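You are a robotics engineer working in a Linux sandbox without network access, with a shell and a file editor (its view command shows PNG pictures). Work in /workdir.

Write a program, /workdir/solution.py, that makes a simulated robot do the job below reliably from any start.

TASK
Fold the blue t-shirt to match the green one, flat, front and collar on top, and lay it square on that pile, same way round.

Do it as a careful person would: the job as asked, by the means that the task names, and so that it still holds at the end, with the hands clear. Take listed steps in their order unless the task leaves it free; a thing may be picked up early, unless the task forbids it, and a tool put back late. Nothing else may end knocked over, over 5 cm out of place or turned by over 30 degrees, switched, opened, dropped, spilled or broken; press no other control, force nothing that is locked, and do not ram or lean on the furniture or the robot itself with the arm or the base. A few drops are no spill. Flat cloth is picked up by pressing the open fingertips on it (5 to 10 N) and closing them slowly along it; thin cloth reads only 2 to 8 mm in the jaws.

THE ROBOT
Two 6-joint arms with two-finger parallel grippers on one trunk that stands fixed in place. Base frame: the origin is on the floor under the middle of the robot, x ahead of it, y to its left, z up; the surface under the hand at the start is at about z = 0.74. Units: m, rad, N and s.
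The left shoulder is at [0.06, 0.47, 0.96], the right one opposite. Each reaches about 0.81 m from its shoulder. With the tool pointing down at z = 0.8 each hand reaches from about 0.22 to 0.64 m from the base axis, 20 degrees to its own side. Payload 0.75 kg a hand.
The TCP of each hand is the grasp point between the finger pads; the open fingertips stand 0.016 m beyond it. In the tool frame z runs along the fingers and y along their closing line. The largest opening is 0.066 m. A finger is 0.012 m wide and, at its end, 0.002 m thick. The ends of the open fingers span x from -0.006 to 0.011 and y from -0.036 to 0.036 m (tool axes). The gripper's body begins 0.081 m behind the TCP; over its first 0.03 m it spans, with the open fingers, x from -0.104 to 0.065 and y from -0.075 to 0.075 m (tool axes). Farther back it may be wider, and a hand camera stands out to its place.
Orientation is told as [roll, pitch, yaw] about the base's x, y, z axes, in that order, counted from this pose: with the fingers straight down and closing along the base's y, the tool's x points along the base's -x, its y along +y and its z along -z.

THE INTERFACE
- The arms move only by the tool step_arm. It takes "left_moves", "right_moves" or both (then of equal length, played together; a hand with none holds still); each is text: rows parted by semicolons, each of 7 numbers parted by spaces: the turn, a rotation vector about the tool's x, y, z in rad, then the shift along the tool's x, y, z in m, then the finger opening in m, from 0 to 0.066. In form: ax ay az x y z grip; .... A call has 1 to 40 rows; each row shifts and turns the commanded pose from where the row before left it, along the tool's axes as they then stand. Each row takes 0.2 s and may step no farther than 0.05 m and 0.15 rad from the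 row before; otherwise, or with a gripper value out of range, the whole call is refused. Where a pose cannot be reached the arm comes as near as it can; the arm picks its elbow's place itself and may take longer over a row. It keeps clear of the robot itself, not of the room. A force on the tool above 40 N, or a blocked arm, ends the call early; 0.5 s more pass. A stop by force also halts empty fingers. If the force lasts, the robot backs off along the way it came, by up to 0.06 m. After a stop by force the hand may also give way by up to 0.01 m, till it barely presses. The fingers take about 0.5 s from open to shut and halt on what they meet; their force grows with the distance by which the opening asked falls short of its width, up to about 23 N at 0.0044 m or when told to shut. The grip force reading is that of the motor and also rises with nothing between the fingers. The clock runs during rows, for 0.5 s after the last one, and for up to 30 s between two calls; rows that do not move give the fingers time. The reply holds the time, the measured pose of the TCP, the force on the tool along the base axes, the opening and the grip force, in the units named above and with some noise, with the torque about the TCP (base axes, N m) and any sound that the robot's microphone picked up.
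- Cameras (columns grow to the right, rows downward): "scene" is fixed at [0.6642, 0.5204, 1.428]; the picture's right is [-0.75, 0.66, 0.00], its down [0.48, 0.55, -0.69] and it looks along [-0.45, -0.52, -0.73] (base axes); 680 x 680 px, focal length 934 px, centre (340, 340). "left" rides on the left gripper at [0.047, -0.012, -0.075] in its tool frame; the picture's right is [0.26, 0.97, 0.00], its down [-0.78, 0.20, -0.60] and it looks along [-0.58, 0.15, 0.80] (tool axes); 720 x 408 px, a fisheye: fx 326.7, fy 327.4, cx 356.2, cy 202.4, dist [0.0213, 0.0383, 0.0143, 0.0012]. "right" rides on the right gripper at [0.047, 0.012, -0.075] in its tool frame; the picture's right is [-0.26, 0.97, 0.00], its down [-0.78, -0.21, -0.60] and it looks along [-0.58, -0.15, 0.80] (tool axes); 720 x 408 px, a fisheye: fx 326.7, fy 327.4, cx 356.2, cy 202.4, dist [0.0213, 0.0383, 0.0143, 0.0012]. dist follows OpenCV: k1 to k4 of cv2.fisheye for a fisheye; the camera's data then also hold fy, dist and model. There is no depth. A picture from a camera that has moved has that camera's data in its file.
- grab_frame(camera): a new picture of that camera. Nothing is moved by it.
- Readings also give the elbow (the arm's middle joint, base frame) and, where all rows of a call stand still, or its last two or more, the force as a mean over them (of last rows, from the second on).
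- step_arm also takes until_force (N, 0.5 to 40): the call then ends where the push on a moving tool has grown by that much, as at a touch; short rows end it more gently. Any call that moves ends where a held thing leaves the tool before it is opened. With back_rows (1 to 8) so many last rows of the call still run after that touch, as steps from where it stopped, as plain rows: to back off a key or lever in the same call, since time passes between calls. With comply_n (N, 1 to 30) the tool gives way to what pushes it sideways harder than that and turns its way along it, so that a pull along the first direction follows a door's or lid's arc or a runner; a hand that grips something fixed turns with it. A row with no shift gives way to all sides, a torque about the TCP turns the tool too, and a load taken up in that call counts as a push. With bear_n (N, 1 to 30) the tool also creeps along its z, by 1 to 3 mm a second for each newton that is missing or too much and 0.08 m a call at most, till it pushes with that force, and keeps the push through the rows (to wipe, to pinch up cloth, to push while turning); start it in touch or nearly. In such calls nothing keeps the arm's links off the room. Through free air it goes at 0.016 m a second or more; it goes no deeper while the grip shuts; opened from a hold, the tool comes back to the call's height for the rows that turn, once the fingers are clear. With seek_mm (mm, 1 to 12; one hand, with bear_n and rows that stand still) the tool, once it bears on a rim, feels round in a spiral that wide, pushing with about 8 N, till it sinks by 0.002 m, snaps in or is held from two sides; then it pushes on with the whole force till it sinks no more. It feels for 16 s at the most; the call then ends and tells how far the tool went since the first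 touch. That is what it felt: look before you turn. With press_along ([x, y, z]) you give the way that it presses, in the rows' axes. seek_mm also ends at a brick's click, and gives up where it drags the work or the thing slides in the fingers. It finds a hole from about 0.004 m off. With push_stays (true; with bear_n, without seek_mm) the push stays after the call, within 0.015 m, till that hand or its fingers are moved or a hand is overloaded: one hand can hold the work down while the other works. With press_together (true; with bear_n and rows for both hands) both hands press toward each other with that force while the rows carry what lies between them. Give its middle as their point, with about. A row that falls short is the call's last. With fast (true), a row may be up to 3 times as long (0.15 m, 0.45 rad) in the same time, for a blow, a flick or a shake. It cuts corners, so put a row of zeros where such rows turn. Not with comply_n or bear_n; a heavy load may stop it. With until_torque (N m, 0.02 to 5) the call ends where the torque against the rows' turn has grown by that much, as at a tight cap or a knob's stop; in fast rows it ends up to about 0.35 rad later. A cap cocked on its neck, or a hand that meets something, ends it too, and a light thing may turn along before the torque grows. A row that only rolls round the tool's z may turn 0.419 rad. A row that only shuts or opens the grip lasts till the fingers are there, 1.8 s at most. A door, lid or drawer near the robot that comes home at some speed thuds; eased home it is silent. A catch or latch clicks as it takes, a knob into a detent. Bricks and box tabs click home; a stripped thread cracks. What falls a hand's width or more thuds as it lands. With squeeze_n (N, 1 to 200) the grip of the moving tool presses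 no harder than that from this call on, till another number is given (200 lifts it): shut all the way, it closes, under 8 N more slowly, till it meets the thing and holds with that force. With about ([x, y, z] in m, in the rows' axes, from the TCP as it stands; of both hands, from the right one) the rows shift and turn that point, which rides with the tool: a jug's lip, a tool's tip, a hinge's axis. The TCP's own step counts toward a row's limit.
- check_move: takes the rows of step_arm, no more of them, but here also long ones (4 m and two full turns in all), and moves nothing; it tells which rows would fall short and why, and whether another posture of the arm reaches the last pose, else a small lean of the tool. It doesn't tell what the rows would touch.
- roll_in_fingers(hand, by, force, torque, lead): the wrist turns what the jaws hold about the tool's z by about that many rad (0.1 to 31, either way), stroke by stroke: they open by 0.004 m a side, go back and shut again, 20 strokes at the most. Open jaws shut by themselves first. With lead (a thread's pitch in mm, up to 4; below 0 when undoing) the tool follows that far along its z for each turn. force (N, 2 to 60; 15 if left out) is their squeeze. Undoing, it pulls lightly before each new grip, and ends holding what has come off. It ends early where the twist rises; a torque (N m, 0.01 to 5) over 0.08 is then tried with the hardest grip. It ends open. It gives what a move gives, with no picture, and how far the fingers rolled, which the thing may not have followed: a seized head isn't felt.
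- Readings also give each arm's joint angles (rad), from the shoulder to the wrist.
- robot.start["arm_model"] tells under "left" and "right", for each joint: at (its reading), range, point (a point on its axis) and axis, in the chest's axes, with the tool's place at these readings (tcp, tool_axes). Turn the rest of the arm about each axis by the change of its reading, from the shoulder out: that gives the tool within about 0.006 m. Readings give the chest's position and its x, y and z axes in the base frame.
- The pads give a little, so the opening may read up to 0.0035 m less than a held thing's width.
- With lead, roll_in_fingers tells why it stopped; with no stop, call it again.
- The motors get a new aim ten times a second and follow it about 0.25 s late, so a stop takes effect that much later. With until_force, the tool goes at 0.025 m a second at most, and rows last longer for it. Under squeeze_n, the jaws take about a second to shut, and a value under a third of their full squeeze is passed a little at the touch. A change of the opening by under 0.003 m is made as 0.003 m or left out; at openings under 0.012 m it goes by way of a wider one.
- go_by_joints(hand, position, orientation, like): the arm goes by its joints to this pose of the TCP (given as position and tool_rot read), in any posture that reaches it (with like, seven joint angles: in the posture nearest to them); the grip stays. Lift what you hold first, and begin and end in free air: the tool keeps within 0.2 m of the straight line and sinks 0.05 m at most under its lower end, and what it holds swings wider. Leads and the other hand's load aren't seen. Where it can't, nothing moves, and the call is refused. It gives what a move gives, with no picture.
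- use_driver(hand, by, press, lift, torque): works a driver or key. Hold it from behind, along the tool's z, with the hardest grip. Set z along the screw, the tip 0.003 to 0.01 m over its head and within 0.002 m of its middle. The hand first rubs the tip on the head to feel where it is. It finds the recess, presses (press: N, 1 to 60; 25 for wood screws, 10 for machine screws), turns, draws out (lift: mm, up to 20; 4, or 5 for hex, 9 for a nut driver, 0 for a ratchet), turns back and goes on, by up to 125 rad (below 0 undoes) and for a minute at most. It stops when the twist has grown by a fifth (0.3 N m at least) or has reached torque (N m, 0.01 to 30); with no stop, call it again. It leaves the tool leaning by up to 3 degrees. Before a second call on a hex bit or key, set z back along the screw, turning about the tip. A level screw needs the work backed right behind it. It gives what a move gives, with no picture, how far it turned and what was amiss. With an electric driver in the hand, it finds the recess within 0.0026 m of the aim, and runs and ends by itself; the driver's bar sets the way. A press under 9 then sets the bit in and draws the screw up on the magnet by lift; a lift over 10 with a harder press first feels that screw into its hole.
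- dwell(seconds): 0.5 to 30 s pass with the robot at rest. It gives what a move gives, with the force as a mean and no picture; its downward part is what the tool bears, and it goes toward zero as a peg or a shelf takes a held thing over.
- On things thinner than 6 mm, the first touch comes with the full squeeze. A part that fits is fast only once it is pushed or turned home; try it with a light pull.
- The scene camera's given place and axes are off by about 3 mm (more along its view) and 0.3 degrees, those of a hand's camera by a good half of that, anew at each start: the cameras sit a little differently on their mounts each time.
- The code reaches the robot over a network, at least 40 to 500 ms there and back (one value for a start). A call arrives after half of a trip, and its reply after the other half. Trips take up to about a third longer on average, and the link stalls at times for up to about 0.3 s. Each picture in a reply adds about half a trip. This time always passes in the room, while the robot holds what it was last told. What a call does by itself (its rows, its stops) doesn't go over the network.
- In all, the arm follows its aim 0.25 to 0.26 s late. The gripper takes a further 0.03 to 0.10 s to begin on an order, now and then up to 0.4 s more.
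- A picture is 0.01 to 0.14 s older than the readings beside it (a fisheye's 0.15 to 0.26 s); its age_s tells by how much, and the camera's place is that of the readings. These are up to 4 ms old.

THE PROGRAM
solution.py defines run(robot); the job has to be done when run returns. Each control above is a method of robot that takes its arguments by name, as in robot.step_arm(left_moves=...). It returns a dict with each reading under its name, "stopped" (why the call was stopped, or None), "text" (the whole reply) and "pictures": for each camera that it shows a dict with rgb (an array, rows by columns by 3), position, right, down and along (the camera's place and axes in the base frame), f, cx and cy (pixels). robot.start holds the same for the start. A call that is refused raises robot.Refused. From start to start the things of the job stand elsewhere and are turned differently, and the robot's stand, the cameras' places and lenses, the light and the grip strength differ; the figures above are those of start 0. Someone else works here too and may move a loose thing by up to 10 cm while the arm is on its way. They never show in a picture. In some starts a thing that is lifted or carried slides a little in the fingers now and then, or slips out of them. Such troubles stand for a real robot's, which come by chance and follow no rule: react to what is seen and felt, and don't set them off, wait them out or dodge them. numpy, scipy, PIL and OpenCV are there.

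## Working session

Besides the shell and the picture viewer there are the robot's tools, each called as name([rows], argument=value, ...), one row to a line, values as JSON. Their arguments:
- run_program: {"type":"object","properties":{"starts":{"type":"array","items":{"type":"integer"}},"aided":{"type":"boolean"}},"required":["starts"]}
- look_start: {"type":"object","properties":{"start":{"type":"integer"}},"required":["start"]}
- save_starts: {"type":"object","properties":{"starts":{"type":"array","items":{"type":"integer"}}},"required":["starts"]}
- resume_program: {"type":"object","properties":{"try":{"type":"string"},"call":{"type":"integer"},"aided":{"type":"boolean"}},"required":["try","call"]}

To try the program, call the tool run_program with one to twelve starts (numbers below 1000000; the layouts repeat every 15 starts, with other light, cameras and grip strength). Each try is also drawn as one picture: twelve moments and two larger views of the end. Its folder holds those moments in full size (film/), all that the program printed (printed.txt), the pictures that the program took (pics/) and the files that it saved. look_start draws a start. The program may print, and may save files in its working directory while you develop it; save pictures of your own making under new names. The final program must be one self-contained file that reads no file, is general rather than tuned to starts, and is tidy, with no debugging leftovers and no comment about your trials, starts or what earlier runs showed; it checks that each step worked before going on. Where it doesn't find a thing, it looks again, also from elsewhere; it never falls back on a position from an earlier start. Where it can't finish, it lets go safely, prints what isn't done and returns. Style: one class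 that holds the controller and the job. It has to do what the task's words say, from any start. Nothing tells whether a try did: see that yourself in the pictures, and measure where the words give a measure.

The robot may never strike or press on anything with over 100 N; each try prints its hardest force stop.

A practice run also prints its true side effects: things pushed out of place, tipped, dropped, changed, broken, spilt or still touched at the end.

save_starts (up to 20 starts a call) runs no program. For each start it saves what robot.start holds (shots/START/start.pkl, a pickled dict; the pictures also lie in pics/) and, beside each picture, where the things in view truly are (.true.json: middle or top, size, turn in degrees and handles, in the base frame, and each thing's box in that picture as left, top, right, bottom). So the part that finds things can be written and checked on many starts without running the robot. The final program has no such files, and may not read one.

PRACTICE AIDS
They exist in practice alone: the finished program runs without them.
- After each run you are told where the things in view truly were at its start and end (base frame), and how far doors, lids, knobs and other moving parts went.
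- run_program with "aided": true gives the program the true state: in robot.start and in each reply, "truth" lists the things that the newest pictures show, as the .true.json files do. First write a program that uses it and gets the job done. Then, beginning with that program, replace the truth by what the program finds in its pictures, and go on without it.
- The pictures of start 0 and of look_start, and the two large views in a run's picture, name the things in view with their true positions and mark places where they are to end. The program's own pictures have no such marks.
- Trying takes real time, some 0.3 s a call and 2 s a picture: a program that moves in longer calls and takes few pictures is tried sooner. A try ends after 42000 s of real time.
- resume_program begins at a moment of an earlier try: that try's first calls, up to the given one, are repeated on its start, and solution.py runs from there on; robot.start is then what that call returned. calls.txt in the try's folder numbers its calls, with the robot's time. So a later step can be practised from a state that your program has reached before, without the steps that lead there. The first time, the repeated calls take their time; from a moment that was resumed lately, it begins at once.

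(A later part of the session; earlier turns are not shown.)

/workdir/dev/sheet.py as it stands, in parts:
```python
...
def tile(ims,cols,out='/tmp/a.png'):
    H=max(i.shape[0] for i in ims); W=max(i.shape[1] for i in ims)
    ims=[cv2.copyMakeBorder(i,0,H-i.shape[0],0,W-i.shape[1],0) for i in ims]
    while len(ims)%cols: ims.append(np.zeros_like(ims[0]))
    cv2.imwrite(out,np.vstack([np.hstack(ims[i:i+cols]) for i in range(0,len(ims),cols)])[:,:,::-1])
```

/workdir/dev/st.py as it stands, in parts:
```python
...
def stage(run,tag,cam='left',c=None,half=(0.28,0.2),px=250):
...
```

run_program(starts=[12,27,3,18,4,13,21,0,8,9,10,11], aided=true)

```text
start 12: the program ran to its end; ended at 110 s after 100 calls; force stops 0; side effects: none; picture: runs/007_start12/film.png
truly, at the start (base frame, m): blue t-shirt middle [0.502, 0.112, 0.742], its own corners (two of the hem, then the upper outer ends) [[0.288, -0.075, 0.742], [0.256, 0.256, 0.742], [0.591, 0.374, 0.742], [0.641, -0.128, 0.743]], the middle of its top edge [0.704, 0.132, 0.742], 100% lying open; folded green t-shirt middle [0.514, -0.313, 0.771], turned -92.0 degrees; folded red t-shirt middle [0.513, -0.324, 0.75], turned -95.0 degrees
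truly, at the end (base frame, m): blue t-shirt middle [0.501, -0.322, 0.794], its own corners (two of the hem, then the upper outer ends) [[0.577, -0.268, 0.786], [0.582, -0.402, 0.784], [0.533, -0.418, 0.741], [0.51, -0.369, 0.819]], the middle of its top edge [0.596, -0.34, 0.783], 30% lying open; folded green t-shirt middle [0.514, -0.313, 0.771], turned -92.0 degrees; folded red t-shirt middle [0.513, -0.324, 0.75], turned -95.0 degrees

start 27: the program ran to its end; ended at 120 s after 100 calls; force stops 1, the hardest at 48 N; side effects: none; picture: runs/007_start27/film.png
truly, at the start (base frame, m): blue t-shirt middle [0.502, 0.113, 0.742], its own corners (two of the hem, then the upper outer ends) [[0.288, -0.075, 0.742], [0.256, 0.256, 0.742], [0.591, 0.374, 0.742], [0.641, -0.128, 0.743]], the middle of its top edge [0.704, 0.132, 0.742], 100% lying open; folded green t-shirt middle [0.514, -0.313, 0.771], turned -92.0 degrees; folded red t-shirt middle [0.513, -0.324, 0.75], turned -95.0 degrees
truly, at the end (base frame, m): blue t-shirt middle [0.489, -0.314, 0.799], its own corners (two of the hem, then the upper outer ends) [[0.57, -0.296, 0.791], [0.556, -0.365, 0.785], [0.518, -0.398, 0.785], [0.492, -0.366, 0.81]], the middle of its top edge [0.582, -0.349, 0.788], 26% lying open; folded green t-shirt middle [0.514, -0.313, 0.771], turned -92.0 degrees; folded red t-shirt middle [0.513, -0.324, 0.75], turned -95.0 degrees

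start 3: the program ran to its end; ended at 105 s after 100 calls; force stops 0; side effects: none; picture: runs/007_start3/film.png
truly, at the start (base frame, m): blue t-shirt middle [0.435, 0.184, 0.742], its own corners (two of the hem, then the upper outer ends) [[0.193, 0.033, 0.742], [0.215, 0.365, 0.742], [0.566, 0.428, 0.743], [0.533, -0.076, 0.743]], the middle of its top edge [0.637, 0.17, 0.742], 100% lying open; folded green t-shirt middle [0.457, -0.265, 0.771], turned -112.0 degrees; folded red t-shirt middle [0.451, -0.268, 0.75], turned -115.0 degrees
truly, at the end (base frame, m): blue t-shirt middle [0.442, -0.271, 0.792], its own corners (two of the hem, then the upper outer ends) [[0.537, -0.223, 0.789], [0.499, -0.398, 0.757], [0.409, -0.374, 0.741], [0.441, -0.296, 0.811]], the middle of its top edge [0.534, -0.305, 0.785], 30% lying open; folded green t-shirt middle [0.457, -0.265, 0.771], turned -112.0 degrees; folded red t-shirt middle [0.451, -0.268, 0.75], turned -115.0 degrees

start 18: the program ran to its end; ended at 92 s after 100 calls; force stops 1, the hardest at 46 N; side effects: none; picture: runs/007_start18/film.png
truly, at the start (base frame, m): blue t-shirt middle [0.435, 0.184, 0.742], its own corners (two of the hem, then the upper outer ends) [[0.193, 0.033, 0.742], [0.215, 0.365, 0.742], [0.566, 0.428, 0.743], [0.533, -0.076, 0.743]], the middle of its top edge [0.637, 0.17, 0.742], 100% lying open; folded green t-shirt middle [0.457, -0.265, 0.771], turned -112.0 degrees; folded red t-shirt middle [0.451, -0.268, 0.75], turned -115.0 degrees
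truly, at the end (base frame, m): blue t-shirt middle [0.447, -0.276, 0.792], its own corners (two of the hem, then the upper outer ends) [[0.509, -0.254, 0.787], [0.497, -0.334, 0.783], [0.44, -0.389, 0.741], [0.472, -0.292, 0.786]], the middle of its top edge [0.529, -0.307, 0.806], 28% lying open; folded green t-shirt middle [0.458, -0.265, 0.771], turned -113.0 degrees; folded red t-shirt middle [0.452, -0.267, 0.75], turned -116.0 degrees

start 4: the program ran to its end; ended at 147 s after 100 calls; force stops 0; side effects: none; picture: runs/007_start4/film.png
truly, at the start (base frame, m): blue t-shirt middle [0.481, 0.144, 0.742], its own corners (two of the hem, then the upper outer ends) [[0.291, -0.069, 0.742], [0.219, 0.256, 0.742], [0.538, 0.416, 0.743], [0.648, -0.077, 0.743]], the middle of its top edge [0.679, 0.188, 0.742], 100% lying open; folded green t-shirt middle [0.378, -0.325, 0.771], turned -99.0 degrees; folded red t-shirt middle [0.375, -0.339, 0.75], turned -101.0 degrees
truly, at the end (base frame, m): blue t-shirt middle [0.376, -0.344, 0.792], its own corners (two of the hem, then the upper outer ends) [[0.446, -0.271, 0.79], [0.46, -0.431, 0.776], [0.366, -0.47, 0.741], [0.379, -0.371, 0.811]], the middle of its top edge [0.471, -0.357, 0.783], 30% lying open; folded green t-shirt middle [0.378, -0.325, 0.771], turned -99.0 degrees; folded red t-shirt middle [0.375, -0.339, 0.75], turned -101.0 degrees

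start 13: the program ran to its end; ended at 119 s after 100 calls; force stops 0; side effects: none; picture: runs/007_start13/film.png
truly, at the start (base frame, m): blue t-shirt middle [0.467, 0.211, 0.742], its own corners (two of the hem, then the upper outer ends) [[0.217, 0.075, 0.742], [0.258, 0.405, 0.742], [0.612, 0.447, 0.743], [0.55, -0.053, 0.743]], the middle of its top edge [0.668, 0.186, 0.742], 100% lying open; folded green t-shirt middle [0.394, -0.259, 0.771], turned -84.0 degrees; folded red t-shirt middle [0.396, -0.264, 0.75], turned -87.0 degrees
truly, at the end (base frame, m): blue t-shirt middle [0.395, -0.264, 0.795], its own corners (two of the hem, then the upper outer ends) [[0.461, -0.206, 0.783], [0.499, -0.32, 0.783], [0.411, -0.305, 0.782], [0.41, -0.275, 0.812]], the middle of its top edge [0.505, -0.244, 0.783], 30% lying open; folded green t-shirt middle [0.394, -0.259, 0.771], turned -84.0 degrees; folded red t-shirt middle [0.396, -0.264, 0.75], turned -87.0 degrees

start 21: the program ran to its end; ended at 104 s after 116 calls; force stops 0; side effects: none; picture: runs/007_start21/film.png
truly, at the start (base frame, m): blue t-shirt middle [0.441, 0.127, 0.742], its own corners (two of the hem, then the upper outer ends) [[0.216, -0.048, 0.742], [0.203, 0.284, 0.742], [0.546, 0.384, 0.743], [0.566, -0.12, 0.743]], the middle of its top edge [0.644, 0.135, 0.742], 100% lying open; folded green t-shirt middle [0.468, -0.355, 0.771], turned -76.0 degrees; folded red t-shirt middle [0.47, -0.357, 0.75], turned -79.0 degrees
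truly, at the end (base frame, m): blue t-shirt middle [0.472, -0.37, 0.797], its own corners (two of the hem, then the upper outer ends) [[0.531, -0.376, 0.79], [0.536, -0.418, 0.783], [0.603, -0.444, 0.741], [0.489, -0.386, 0.806]], the middle of its top edge [0.526, -0.381, 0.798], 26% lying open; folded green t-shirt middle [0.468, -0.355, 0.771], turned -76.0 degrees; folded red t-shirt middle [0.47, -0.357, 0.75], turned -79.0 degrees

start 0: the program ran to its end; ended at 103 s after 108 calls; force stops 0; side effects: none; picture: runs/007_start0/film.png
truly, at the start (base frame, m): blue t-shirt middle [0.522, 0.172, 0.742], its own corners (two of the hem, then the upper outer ends) [[0.268, 0.043, 0.742], [0.319, 0.372, 0.742], [0.675, 0.403, 0.743], [0.596, -0.095, 0.743]], the middle of its top edge [0.722, 0.141, 0.742], 100% lying open; folded green t-shirt middle [0.499, -0.256, 0.771], turned -83.0 degrees; folded red t-shirt middle [0.501, -0.26, 0.75], turned -85.0 degrees
truly, at the end (base frame, m): blue t-shirt middle [0.477, -0.251, 0.799], its own corners (two of the hem, then the upper outer ends) [[0.518, -0.259, 0.813], [0.522, -0.314, 0.785], [0.518, -0.377, 0.748], [0.495, -0.284, 0.809]], the middle of its top edge [0.57, -0.257, 0.787], 28% lying open; folded green t-shirt middle [0.499, -0.256, 0.771], turned -83.0 degrees; folded red t-shirt middle [0.501, -0.26, 0.75], turned -85.0 degrees

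start 8: the program ran to its end; ended at 111 s after 108 calls; force stops 0; side effects: none; picture: runs/007_start8/film.png
truly, at the start (base frame, m): blue t-shirt middle [0.516, 0.193, 0.742], its own corners (two of the hem, then the upper outer ends) [[0.298, 0.01, 0.742], [0.273, 0.342, 0.742], [0.612, 0.453, 0.743], [0.65, -0.05, 0.743]], the middle of its top edge [0.718, 0.209, 0.742], 100% lying open; folded green t-shirt middle [0.4, -0.335, 0.771], turned -88.0 degrees; folded red t-shirt middle [0.4, -0.342, 0.75], turned -90.0 degrees
truly, at the end (base frame, m): blue t-shirt middle [0.402, -0.356, 0.79], its own corners (two of the hem, then the upper outer ends) [[0.492, -0.338, 0.791], [0.477, -0.435, 0.76], [0.461, -0.523, 0.743], [0.43, -0.383, 0.793]], the middle of its top edge [0.489, -0.344, 0.795], 31% lying open; folded green t-shirt middle [0.4, -0.335, 0.771], turned -88.0 degrees; folded red t-shirt middle [0.4, -0.342, 0.75], turned -90.0 degrees

start 9: the program ran to its end; ended at 120 s after 139 calls; force stops 0; side effects: none; picture: runs/007_start9/film.png
truly, at the start (base frame, m): blue t-shirt middle [0.513, 0.174, 0.742], its own corners (two of the hem, then the upper outer ends) [[0.281, 0.008, 0.742], [0.282, 0.341, 0.742], [0.628, 0.426, 0.743], [0.627, -0.079, 0.743]], the middle of its top edge [0.716, 0.174, 0.742], 100% lying open; folded green t-shirt middle [0.441, -0.314, 0.771], turned -87.0 degrees
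truly, at the end (base frame, m): blue t-shirt middle [0.414, -0.243, 0.779], its own corners (two of the hem, then the upper outer ends) [[0.429, -0.09, 0.752], [0.525, -0.17, 0.755], [0.42, -0.298, 0.791], [0.471, -0.192, 0.789]], the middle of its top edge [0.5, -0.279, 0.783], 36% lying open; folded green t-shirt middle [0.441, -0.314, 0.771], turned -87.0 degrees; folded red t-shirt middle [0.442, -0.321, 0.75], turned -90.0 degrees

start 10: the program crashed; ended at 110 s after 160 calls; force stops 0; side effects: none; picture: runs/007_start10/film.png
truly, at the start (base frame, m): blue t-shirt middle [0.453, 0.169, 0.742], its own corners (two of the hem, then the upper outer ends) [[0.184, 0.075, 0.742], [0.278, 0.395, 0.742], [0.635, 0.379, 0.743], [0.491, -0.105, 0.743]], the middle of its top edge [0.647, 0.112, 0.742], 100% lying open; folded green t-shirt middle [0.421, -0.257, 0.771], turned -89.0 degrees; folded red t-shirt middle [0.42, -0.266, 0.75], turned -92.0 degrees
truly, at the end (base frame, m): blue t-shirt middle [0.491, 0.123, 0.744], its own corners (two of the hem, then the upper outer ends) [[0.27, -0.031, 0.742], [0.292, 0.298, 0.742], [0.626, 0.363, 0.742], [0.515, -0.116, 0.742]], the middle of its top edge [0.667, 0.102, 0.742], 92% lying open; folded green t-shirt middle [0.421, -0.257, 0.771], turned -89.0 degrees; folded red t-shirt middle [0.42, -0.266, 0.75], turned -92.0 degrees
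Traceback (most recent call last):
  File "solution.py", line 338, in run
    turn(b,V); side_drag(b,V)
    ~~~~^^^^^
  File "solution.py", line 184, in turn
    slide(b,p,q,M,'W%d'%i,z=V['pz'],Rf=Rf,n=4)
    ~~~~~^^^^^^^^^^^^^^^^^^^^^^^^^^^^^^^^^^^^^
  File "solution.py", line 155, in slide
    b.through([(k((pose[0]+(goal[0]-pose[0])*f,pose[1]+(goal[1]-pose[1])*f),z+0.004,f),0.022) for f in np.arange(1,n+1)/n]); b.show(tag+'1',M)
    ~~~~~~~~~^^^^^^^^^^^^^^^^^^^^^^^^^^^^^^^^^^^^^^^^^^^^^^^^^^^^^^^^^^^^^^^^^^^^^^^^^^^^^^^^^^^^^^^^^^^^^^^^^^^^^^^^^^^^^^
  File "solution.py", line 86, in through
    return s.play(out,**kw)
           ~~~~~~^^^^^^^^^^
  File "solution.py", line 56, in play
    s.last=s.r.step_arm(**a,**kw)
           ~~~~~~~~~~~~^^^^^^^^^^
Refused: row 1 steps farther than a row can; nothing moved

start 11: the program ran to its end; ended at 169 s after 139 calls; force stops 0; side effects: none; picture: runs/007_start11/film.png
truly, at the start (base frame, m): blue t-shirt middle [0.481, 0.118, 0.742], its own corners (two of the hem, then the upper outer ends) [[0.224, -0.006, 0.742], [0.282, 0.322, 0.742], [0.638, 0.347, 0.743], [0.551, -0.15, 0.743]], the middle of its top edge [0.681, 0.083, 0.742], 100% lying open; folded green t-shirt middle [0.454, -0.301, 0.771], turned -109.0 degrees; folded red t-shirt middle [0.449, -0.306, 0.75], turned -112.0 degrees
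truly, at the end (base frame, m): blue t-shirt middle [0.425, -0.292, 0.794], its own corners (two of the hem, then the upper outer ends) [[0.539, -0.182, 0.742], [0.48, -0.391, 0.783], [0.455, -0.287, 0.788], [0.475, -0.256, 0.786]], the middle of its top edge [0.52, -0.3, 0.788], 29% lying open; folded green t-shirt middle [0.454, -0.301, 0.771], turned -109.0 degrees; folded red t-shirt middle [0.449, -0.306, 0.75], turned -112.0 degrees
```

```bash
cd /workdir/dev; cat sheet.py st.py; cat ../runs/007_start12/log.txt | cut -c1-260 | tail -60
```

```text
import sys,pickle,numpy as np,cv2
from geo import *
def sheet(run,cam,tags=None,cols=3,out='/tmp/a.png',orth=False,scale=1.0,box=((0.18,0.80),(-0.32,0.32))):
    L=pickle.load(open(f'/workdir/runs/{run}/log.pkl','rb')); ims=[]
    for e in L:
        if e['cam'] in cam.split(',') and (not tags or e['tag'] in tags):
            im=ortho(e['pic'],0.745,box[0],box[1],0.00125) if orth else e['pic']['rgb'].copy()
            g=np.percentile(im,97); im=np.clip(im*(235/max(g,60)),0,255).astype(np.uint8)
            im=cv2.resize(im,None,fx=scale,fy=scale,interpolation=cv2.INTER_AREA)
            cv2.putText(im,e['tag']+' '+e['cam'],(5,18),0,0.6,(255,255,0),2); ims.append(im)
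    return ims
def tile(ims,cols,out='/tmp/a.png'):
    H=max(i.shape[0] for i in ims); W=max(i.shape[1] for i in ims)
    ims=[cv2.copyMakeBorder(i,0,H-i.shape[0],0,W-i.shape[1],0) for i in ims]
    while len(ims)%cols: ims.append(np.zeros_like(ims[0]))
    cv2.imwrite(out,np.vstack([np.hstack(ims[i:i+cols]) for i in range(0,len(ims),cols)])[:,:,::-1])
from sheet import *
import sys
def stage(run,tag,cam='left',c=None,half=(0.28,0.2),px=250):
    L=pickle.load(open(f'/workdir/runs/{run}/log.pkl','rb')) if run not in CACHE else CACHE[run]; CACHE.clear(); CACHE[run]=L
    es=[e for e in L if e['tag']==tag and e['cam']==cam]
    res=2*half[0]/px
    if not es: return np.zeros((px,int(2*half[1]/res),3),np.uint8)
    e=es[-1]
    if c is None:
        b=[o for x in L if x['tag']==tag for o in x['read'].get('truth') or [] if 'blue' in o['name']]; c=b[0]['centre'] if b else (0.45,0)
    im=ortho(e['pic'],0.75,(c[0]-half[0],c[0]+half[0]),(c[1]-half[1],c[1]+half[1]),res)
    im=np.clip(im*(235/max(60,np.percentile(im,97))),0,255).astype(np.uint8)
    cv2.putText(im,run.split('start')[1]+' '+tag,(3,13),0,0.45,(255,0,0),1); return im
CACHE={}
Rdown    t=22.4 w=624 l tip=[0.307, -0.047, 0.75] err=[-3, 4, -18] rerr=[2.1, 0.6, -0.6] F=[3.2, -4.4, -3.2] o=0.0027 g=30.1 
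Rdown    t=22.4 w=624 r tip=[0.615, -0.011, 0.771] err=[0, -1, 3] rerr=[-0.1, 0.6, -0.2] F=[-7.0, -4.2, 1.1] o=0.0027 g=30.1 
  truth Rdown [[0.314, -0.053, 0.751], [0.294, 0.157, 0.742], [0.637, 0.214, 0.742], [0.623, -0.01, 0.782]] neck [0.704, -0.045, 0.742] top 0.787 c [[0.637, 0.214, 0.742], [0.294, 0.157, 0.742], [0.273, -0.074, 0.747], [0.694, -0.126, 0.745]]
Rlook    t=29.4 w=790 l tip=[0.441, 0.203, 1.074] err=[1, -2, -16] rerr=[0.7, 1.7, 0.3] F=[0.4, 1.0, -3.2] o=0.0657 g=0.0 
Rlook    t=29.4 w=790 r tip=[0.362, -0.246, 0.996] err=[2, 4, -4] rerr=[0.5, 0.4, -0.1] F=[3.4, 2.7, 0.5] o=0.0659 g=0.0 
  truth Rlook [[0.295, -0.023, 0.76], [0.294, 0.157, 0.742], [0.637, 0.214, 0.742], [0.619, 0.029, 0.759]] neck [0.704, -0.045, 0.742] top 0.762 c [[0.637, 0.214, 0.742], [0.294, 0.157, 0.742], [0.271, -0.088, 0.743], [0.694, -0.126, 0.745]]
sleeve left [0.62508844 0.21183805] [-15.  10.]
  truth Lhover [[0.295, -0.023, 0.76], [0.294, 0.157, 0.742], [0.637, 0.214, 0.742], [0.619, 0.029, 0.759]] neck [0.704, -0.045, 0.742] top 0.762 c [[0.637, 0.214, 0.742], [0.294, 0.157, 0.742], [0.271, -0.088, 0.743], [0.694, -0.126, 0.745]]
L offset left [-1.  2.]
L offset right [ 15. -24.]
Lpress   t=37.1 w=838 l tip=[0.623, 0.212, 0.743] err=[2, -3, 14] rerr=[-0.6, -0.5, -0.2] F=[-6.8, 3.4, 8.7] o=0.0397 g=0.1 
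Lpress   t=37.1 w=838 r tip=[0.304, 0.12, 0.74] err=[2, 4, 11] rerr=[0.4, -0.6, 0.2] F=[-0.9, -0.3, 3.5] o=0.0485 g=0.1 
  truth Lpress [[0.295, -0.023, 0.76], [0.295, 0.157, 0.742], [0.639, 0.212, 0.742], [0.619, 0.029, 0.759]] neck [0.704, -0.045, 0.742] top 0.762 c [[0.639, 0.212, 0.742], [0.295, 0.157, 0.742], [0.271, -0.088, 0.743], [0.694, -0.126, 0.745]]
Lshut    t=39.2 w=929 l tip=[0.625, 0.21, 0.743] err=[4, -6, 14] rerr=[-0.9, -0.7, -0.1] F=[-3.57, 0.83, 8.94] o=0.0021 g=30.2 
Lshut    t=39.2 w=929 r tip=[0.305, 0.119, 0.739] err=[4, 3, 10] rerr=[0.6, -0.5, 0.2] F=[-0.19, -0.57, 3.76] o=0.0027 g=30.3 
  truth Lshut [[0.287, -0.007, 0.76], [0.29, 0.153, 0.743], [0.642, 0.211, 0.741], [0.608, 0.055, 0.759]] neck [0.693, -0.018, 0.742] top 0.765 c [[0.642, 0.211, 0.741], [0.29, 0.153, 0.743], [0.268, -0.073, 0.744], [0.683, -0.099, 0.744]]
Ldrag    t=41.7 w=1145 l tip=[0.597, 0.246, 0.772] err=[-6, -1, -20] rerr=[0.8, 2.3, -0.6] F=[8.7, -3.2, -1.3] o=0.0021 g=29.5 
Ldrag    t=41.7 w=1145 r tip=[0.312, 0.139, 0.787] err=[0, 0, 5] rerr=[0.1, -0.7, 0.0] F=[-3.5, -9.0, 0.9] o=0.0027 g=30.4 
  truth Ldrag [[0.284, 0.012, 0.759], [0.299, 0.171, 0.785], [0.613, 0.251, 0.768], [0.606, 0.083, 0.759]] neck [0.695, 0.015, 0.742] top 0.802 c [[0.69, -0.067, 0.745], [0.613, 0.251, 0.768], [0.299, 0.171, 0.785], [0.265, -0.054, 0.745]]
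Ldown    t=45.6 w=1522 l tip=[0.608, -0.006, 0.768] err=[1, 4, 0] rerr=[0.5, 0.5, -0.0] F=[-8.1, 6.7, 2.0] o=0.0021 g=30.4 
Ldown    t=45.6 w=1522 r tip=[0.309, 0.059, 0.753] err=[-3, -2, -15] rerr=[-1.5, 0.2, 0.9] F=[3.9, 6.1, -3.3] o=0.0027 g=29.9 
  truth Ldown [[0.284, 0.012, 0.76], [0.312, 0.081, 0.762], [0.623, -0.001, 0.771], [0.605, 0.069, 0.757]] neck [0.695, 0.015, 0.742] top 0.78 c [[0.69, -0.067, 0.745], [0.692, 0.107, 0.744], [0.271, 0.101, 0.755], [0.265, -0.055, 0.744]]
Llook    t=52.3 w=1701 l tip=[0.443, 0.232, 1.076] err=[3, -3, -14] rerr=[0.2, 2.0, 0.0] F=[-0.1, -0.9, -2.0] o=0.0659 g=0.0 
Llook    t=52.3 w=1701 r tip=[0.361, -0.246, 0.997] err=[1, 4, -3] rerr=[0.5, 0.8, 0.0] F=[3.6, 3.7, -0.7] o=0.0655 g=0.0 
  truth Llook [[0.284, 0.012, 0.76], [0.302, 0.069, 0.765], [0.618, -0.031, 0.763], [0.605, 0.071, 0.757]] neck [0.695, 0.015, 0.742] top 0.771 c [[0.69, -0.067, 0.745], [0.692, 0.107, 0.744], [0.27, 0.106, 0.751], [0.266, -0.055, 0.744]]
  ends [0.268  0.0255] -1.4 W 0.161 0.174 L 0.427
  truth Hhover [[0.284, 0.012, 0.76], [0.302, 0.069, 0.765], [0.618, -0.031, 0.763], [0.605, 0.071, 0.757]] neck [0.695, 0.015, 0.742] top 0.771 c [[0.69, -0.067, 0.745], [0.692, 0.107, 0.744], [0.27, 0.106, 0.751], [0.266, -0.055, 0.744]]
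H offset left [-2. -0.]
H offset right [-1.  2.]
Hpress   t=59.2 w=1746 l tip=[0.282, 0.086, 0.748] err=[4, -3, 16] rerr=[-1.1, -1.3, -0.4] F=[-5.7, 13.0, 24.0] o=0.0462 g=1.8 
Hpress   t=59.2 w=1746 r tip=[0.28, -0.031, 0.748] err=[5, 6, 16] rerr=[1.6, -1.0, 0.5] F=[-2.2, -6.0, 12.3] o=0.0462 g=0.2 
  truth Hpress [[0.283, 0.011, 0.759], [0.302, 0.06, 0.767], [0.618, -0.031, 0.763], [0.605, 0.071, 0.757]] neck [0.695, 0.015, 0.742] top 0.769 c [[0.69, -0.067, 0.745], [0.692, 0.107, 0.744], [0.275, 0.102, 0.752], [0.268, -0.052, 0.744]]
Hshut    t=61.4 w=1825 l tip=[0.285, 0.082, 0.749] err=[8, -7, 17] rerr=[-1.6, -1.4, 0.3] F=[-1.56, 3.55, 15.32] o=0.0038 g=30.0 
Hshut    t=61.4 w=1825 r tip=[0.283, -0.028, 0.749] err=[7, 9, 17] rerr=[2.2, -1.2, -0.4] F=[-0.28, -1.82, 11.03] o=0.004 g=30.2 
  truth Hshut [[0.27, 0.012, 0.762], [0.295, 0.048, 0.769], [0.599, -0.034, 0.762], [0.589, 0.069, 0.757]] neck [0.679, 0.01, 0.742] top 0.769 c [[0.678, 0.102, 0.744], [0.286, 0.104, 0.741], [0.28, -0.047, 0.749], [0.671, -0.072, 0.745]]
  ends [0.283  0.0285] -2.7 W 0.151 0.174 L 0.396
Hdown    t=66.6 w=2014 l tip=[0.637, 0.07, 0.782] err=[-3, -2, 3] rerr=[0.3, 0.5, -0.5] F=[-5.5, 3.7, 2.8] o=0.0036 g=30.0 
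Hdown    t=66.6 w=2014 r tip=[0.635, -0.049, 0.783] err=[-3, 5, 4] rerr=[0.0, 0.5, 0.5] F=[-7.8, -4.3, 2.5] o=0.0038 g=30.1 
  truth Hdown [[0.665, -0.019, 0.792], [0.655, 0.069, 0.758], [0.609, -0.035, 0.757], [0.598, 0.069, 0.752]] neck [0.685, 0.012, 0.742] top 0.805 c [[0.679, -0.07, 0.744], [0.677, 0.111, 0.749], [0.482, 0.1, 0.757], [0.475, -0.065, 0.749]]
Hlook    t=72.0 w=2159 l tip=[0.465, 0.235, 1.074] err=[5, -1, -16] rerr=[0.3, 1.7, 0.2] F=[-0.4, -0.7, -2.7] o=0.0659 g=0.1 
Hlook    t=72.0 w=2159 r tip=[0.364, -0.248, 0.996] err=[4, 2, -4] rerr=[0.6, 0.3, 0.1] F=[3.4, 1.7, 0.0] o=0.0659 g=0.0 
  truth Hlook [[0.676, -0.013, 0.744], [0.657, 0.056, 0.749], [0.608, -0.036, 0.756], [0.597, 0.069, 0.753]] neck [0.685, 0.012, 0.742] top 0.787 c [[0.679, -0.07, 0.743], [0.677, 0.11, 0.749], [0.48, 0.1, 0.755], [0.474, -0.065, 0.748]]
  ends [0.477  0.0175] -1.5 W 0.165 0.18 L 0.208
hitch [ 0.48415771 -0.05536564] [-46.51467968  97.51467968]
  truth Thover [[0.676, -0.013, 0.744], [0.657, 0.056, 0.749], [0.608, -0.036, 0.756], [0.597, 0.069, 0.753]] neck [0.685, 0.012, 0.742] top 0.787 c [[0.679, -0.07, 0.743], [0.677, 0.11, 0.749], [0.48, 0.1, 0.755], [0.474, -0.065, 0.748]]
T offset right [  3. -11.]
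Tpress   t=80.5 w=2226 r tip=[0.486, -0.066, 0.743] err=[1, 4, 10] rerr=[0.6, -0.4, 0.0] F=[-5.5, -4.7, 4.9] o=0.0561 g=0.0 
  truth Tpress [[0.676, -0.013, 0.744], [0.657, 0.056, 0.749], [0.607, -0.036, 0.756], [0.597, 0.069, 0.753]] neck [0.685, 0.011, 0.742] top 0.787 c [[0.679, -0.07, 0.743], [0.677, 0.11, 0.749], [0.48, 0.1, 0.756], [0.474, -0.064, 0.745]]
Tshut    t=82.1 w=2306 r tip=[0.488, -0.063, 0.746] err=[4, 6, 13] rerr=[1.0, -0.8, 0.0] F=[-3.48, -3.31, 5.76] o=0.0059 g=30.0 
  truth Tshut [[0.659, -0.024, 0.744], [0.641, 0.045, 0.749], [0.593, -0.047, 0.756], [0.58, 0.058, 0.753]] neck [0.67, 0.001, 0.742] top 0.785 c [[0.665, -0.081, 0.743], [0.661, 0.1, 0.749], [0.462, 0.085, 0.755], [0.493, -0.075, 0.741]]
Tup      t=86.3 w=2499 r tip=[0.511, -0.044, 1.046] err=[1, 1, -24] rerr=[-1.6, 2.2, 0.2] F=[1.3, 0.6, -2.0] o=0.0057 g=29.7 
  truth Tup [[0.565, -0.077, 0.897], [0.525, -0.038, 0.792], [0.466, 0.052, 0.741], [0.485, -0.025, 0.888]] neck [0.551, -0.076, 0.852] top 1.067 c [[0.605, -0.095, 0.924], [0.497, 0.081, 0.82], [0.438, 0.012, 0.78], [0.568, -0.133, 0.899]]
Tover    t=92.1 w=2717 r tip=[0.616, -0.41, 1.052] err=[3, 0, -18] rerr=[0.9, 2.0, -0.2] F=[10.0, 1.2, 1.6] o=0.0055 g=29.9 
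  truth Tover [[0.664, -0.356, 0.899], [0.626, -0.388, 0.786], [0.545, -0.426, 0.741], [0.628, -0.429, 0.883]] neck [0.664, -0.367, 0.852] top 1.073 c [[0.717, -0.368, 0.893], [0.684, -0.322, 0.926], [0.502, -0.446, 0.81], [0.649, -0.455, 0.821]]
  truth Tmid [[0.583, -0.29, 0.789], [0.615, -0.392, 0.774], [0.539, -0.42, 0.741], [0.572, -0.415, 0.811]] neck [0.624, -0.351, 0.783] top 0.969 c [[0.638, -0.454, 0.752], [0.584, -0.25, 0.805], [0.565, -0.242, 0.809], [0.475, -0.473, 0.753]]
Tdown    t=99.0 w=2937 r tip=[0.432, -0.236, 0.803] err=[5, 1, 9] rerr=[0.9, -0.7, -0.6] F=[0.2, 0.0, 2.3] o=0.0055 g=30.3 
  truth Tdown [[0.576, -0.267, 0.788], [0.581, -0.401, 0.783], [0.533, -0.419, 0.741], [0.511, -0.366, 0.821]] neck [0.595, -0.339, 0.783] top 0.834 c [[0.584, -0.441, 0.772], [0.563, -0.218, 0.798], [0.404, -0.25, 0.797], [0.467, -0.477, 0.748]]
Tend     t=108.5 w=3200 r tip=[0.509, -0.432, 1.03] err=[0, 1, 0] rerr=[0.9, 0.0, 0.3] F=[-6.0, 0.4, -2.4] o=0.0657 g=0.0 
  truth Tend [[0.577, -0.268, 0.786], [0.582, -0.402, 0.784], [0.533, -0.418, 0.741], [0.51, -0.369, 0.819]] neck [0.596, -0.34, 0.783] top 0.831 c [[0.577, -0.452, 0.75], [0.564, -0.219, 0.798], [0.407, -0.213, 0.799], [0.467, -0.477, 0.748]]
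{'blue': {'name': 'blue t-shirt', 'centre': [0.501, -0.322, 0.794], 'corners': [[0.577, -0.452, 0.75], [0.564, -0.219, 0.798], [0.407, -0.213, 0.799], [0.467, -0.477, 0.748]], 'top_z': 0.831, 'own_corners': [[0.577, -0.268, 0.786], [0.582, -0.402, 0.784], [0.5
```

View /workdir/runs/007_start12/film.png

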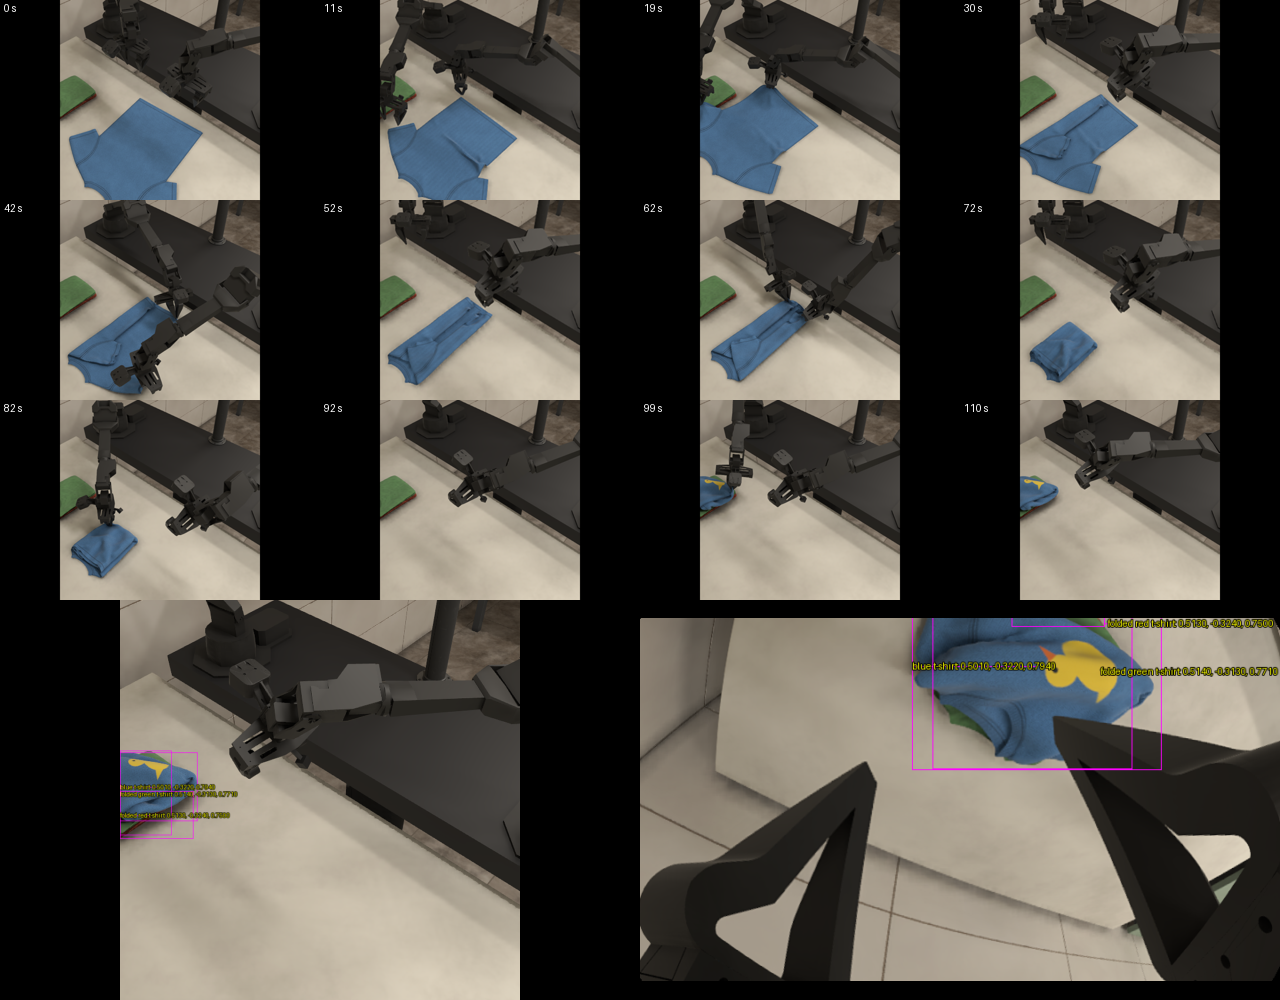

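```bash
cd /workdir/dev && rm -f /tmp/a.png /tmp/b.png && python3 - <<'E'
from st import *
ims=[]
for k in (12,27,3,18,4,13):
    r=f'007_start{k}'
    ims+=[stage(r,'pre2','scene',half=(0.28,0.3),px=250),stage(r,'Rlook',half=(0.28,0.3)),stage(r,'Llook',half=(0.28,0.3)),stage(r,'Hlook',half=(0.17,0.18)),stage(r,'Tend',half=(0.19,0.2))]
tile(ims,5,'/tmp/a.png')
ims=[]
for k in (21,0,8,9,10,11):
    r=f'007_start{k}'
    ims+=[stage(r,'pre2','scene',half=(0.28,0.3),px=250),stage(r,'Rlook',half=(0.28,0.3)),stage(r,'Llook',half=(0.28,0.3)),stage(r,'Clook',half=(0.17,0.18)),stage(r,'Tend',half=(0.19,0.2))]
tile(ims,5,'/tmp/b.png')
E
```

```text
(no output)
```

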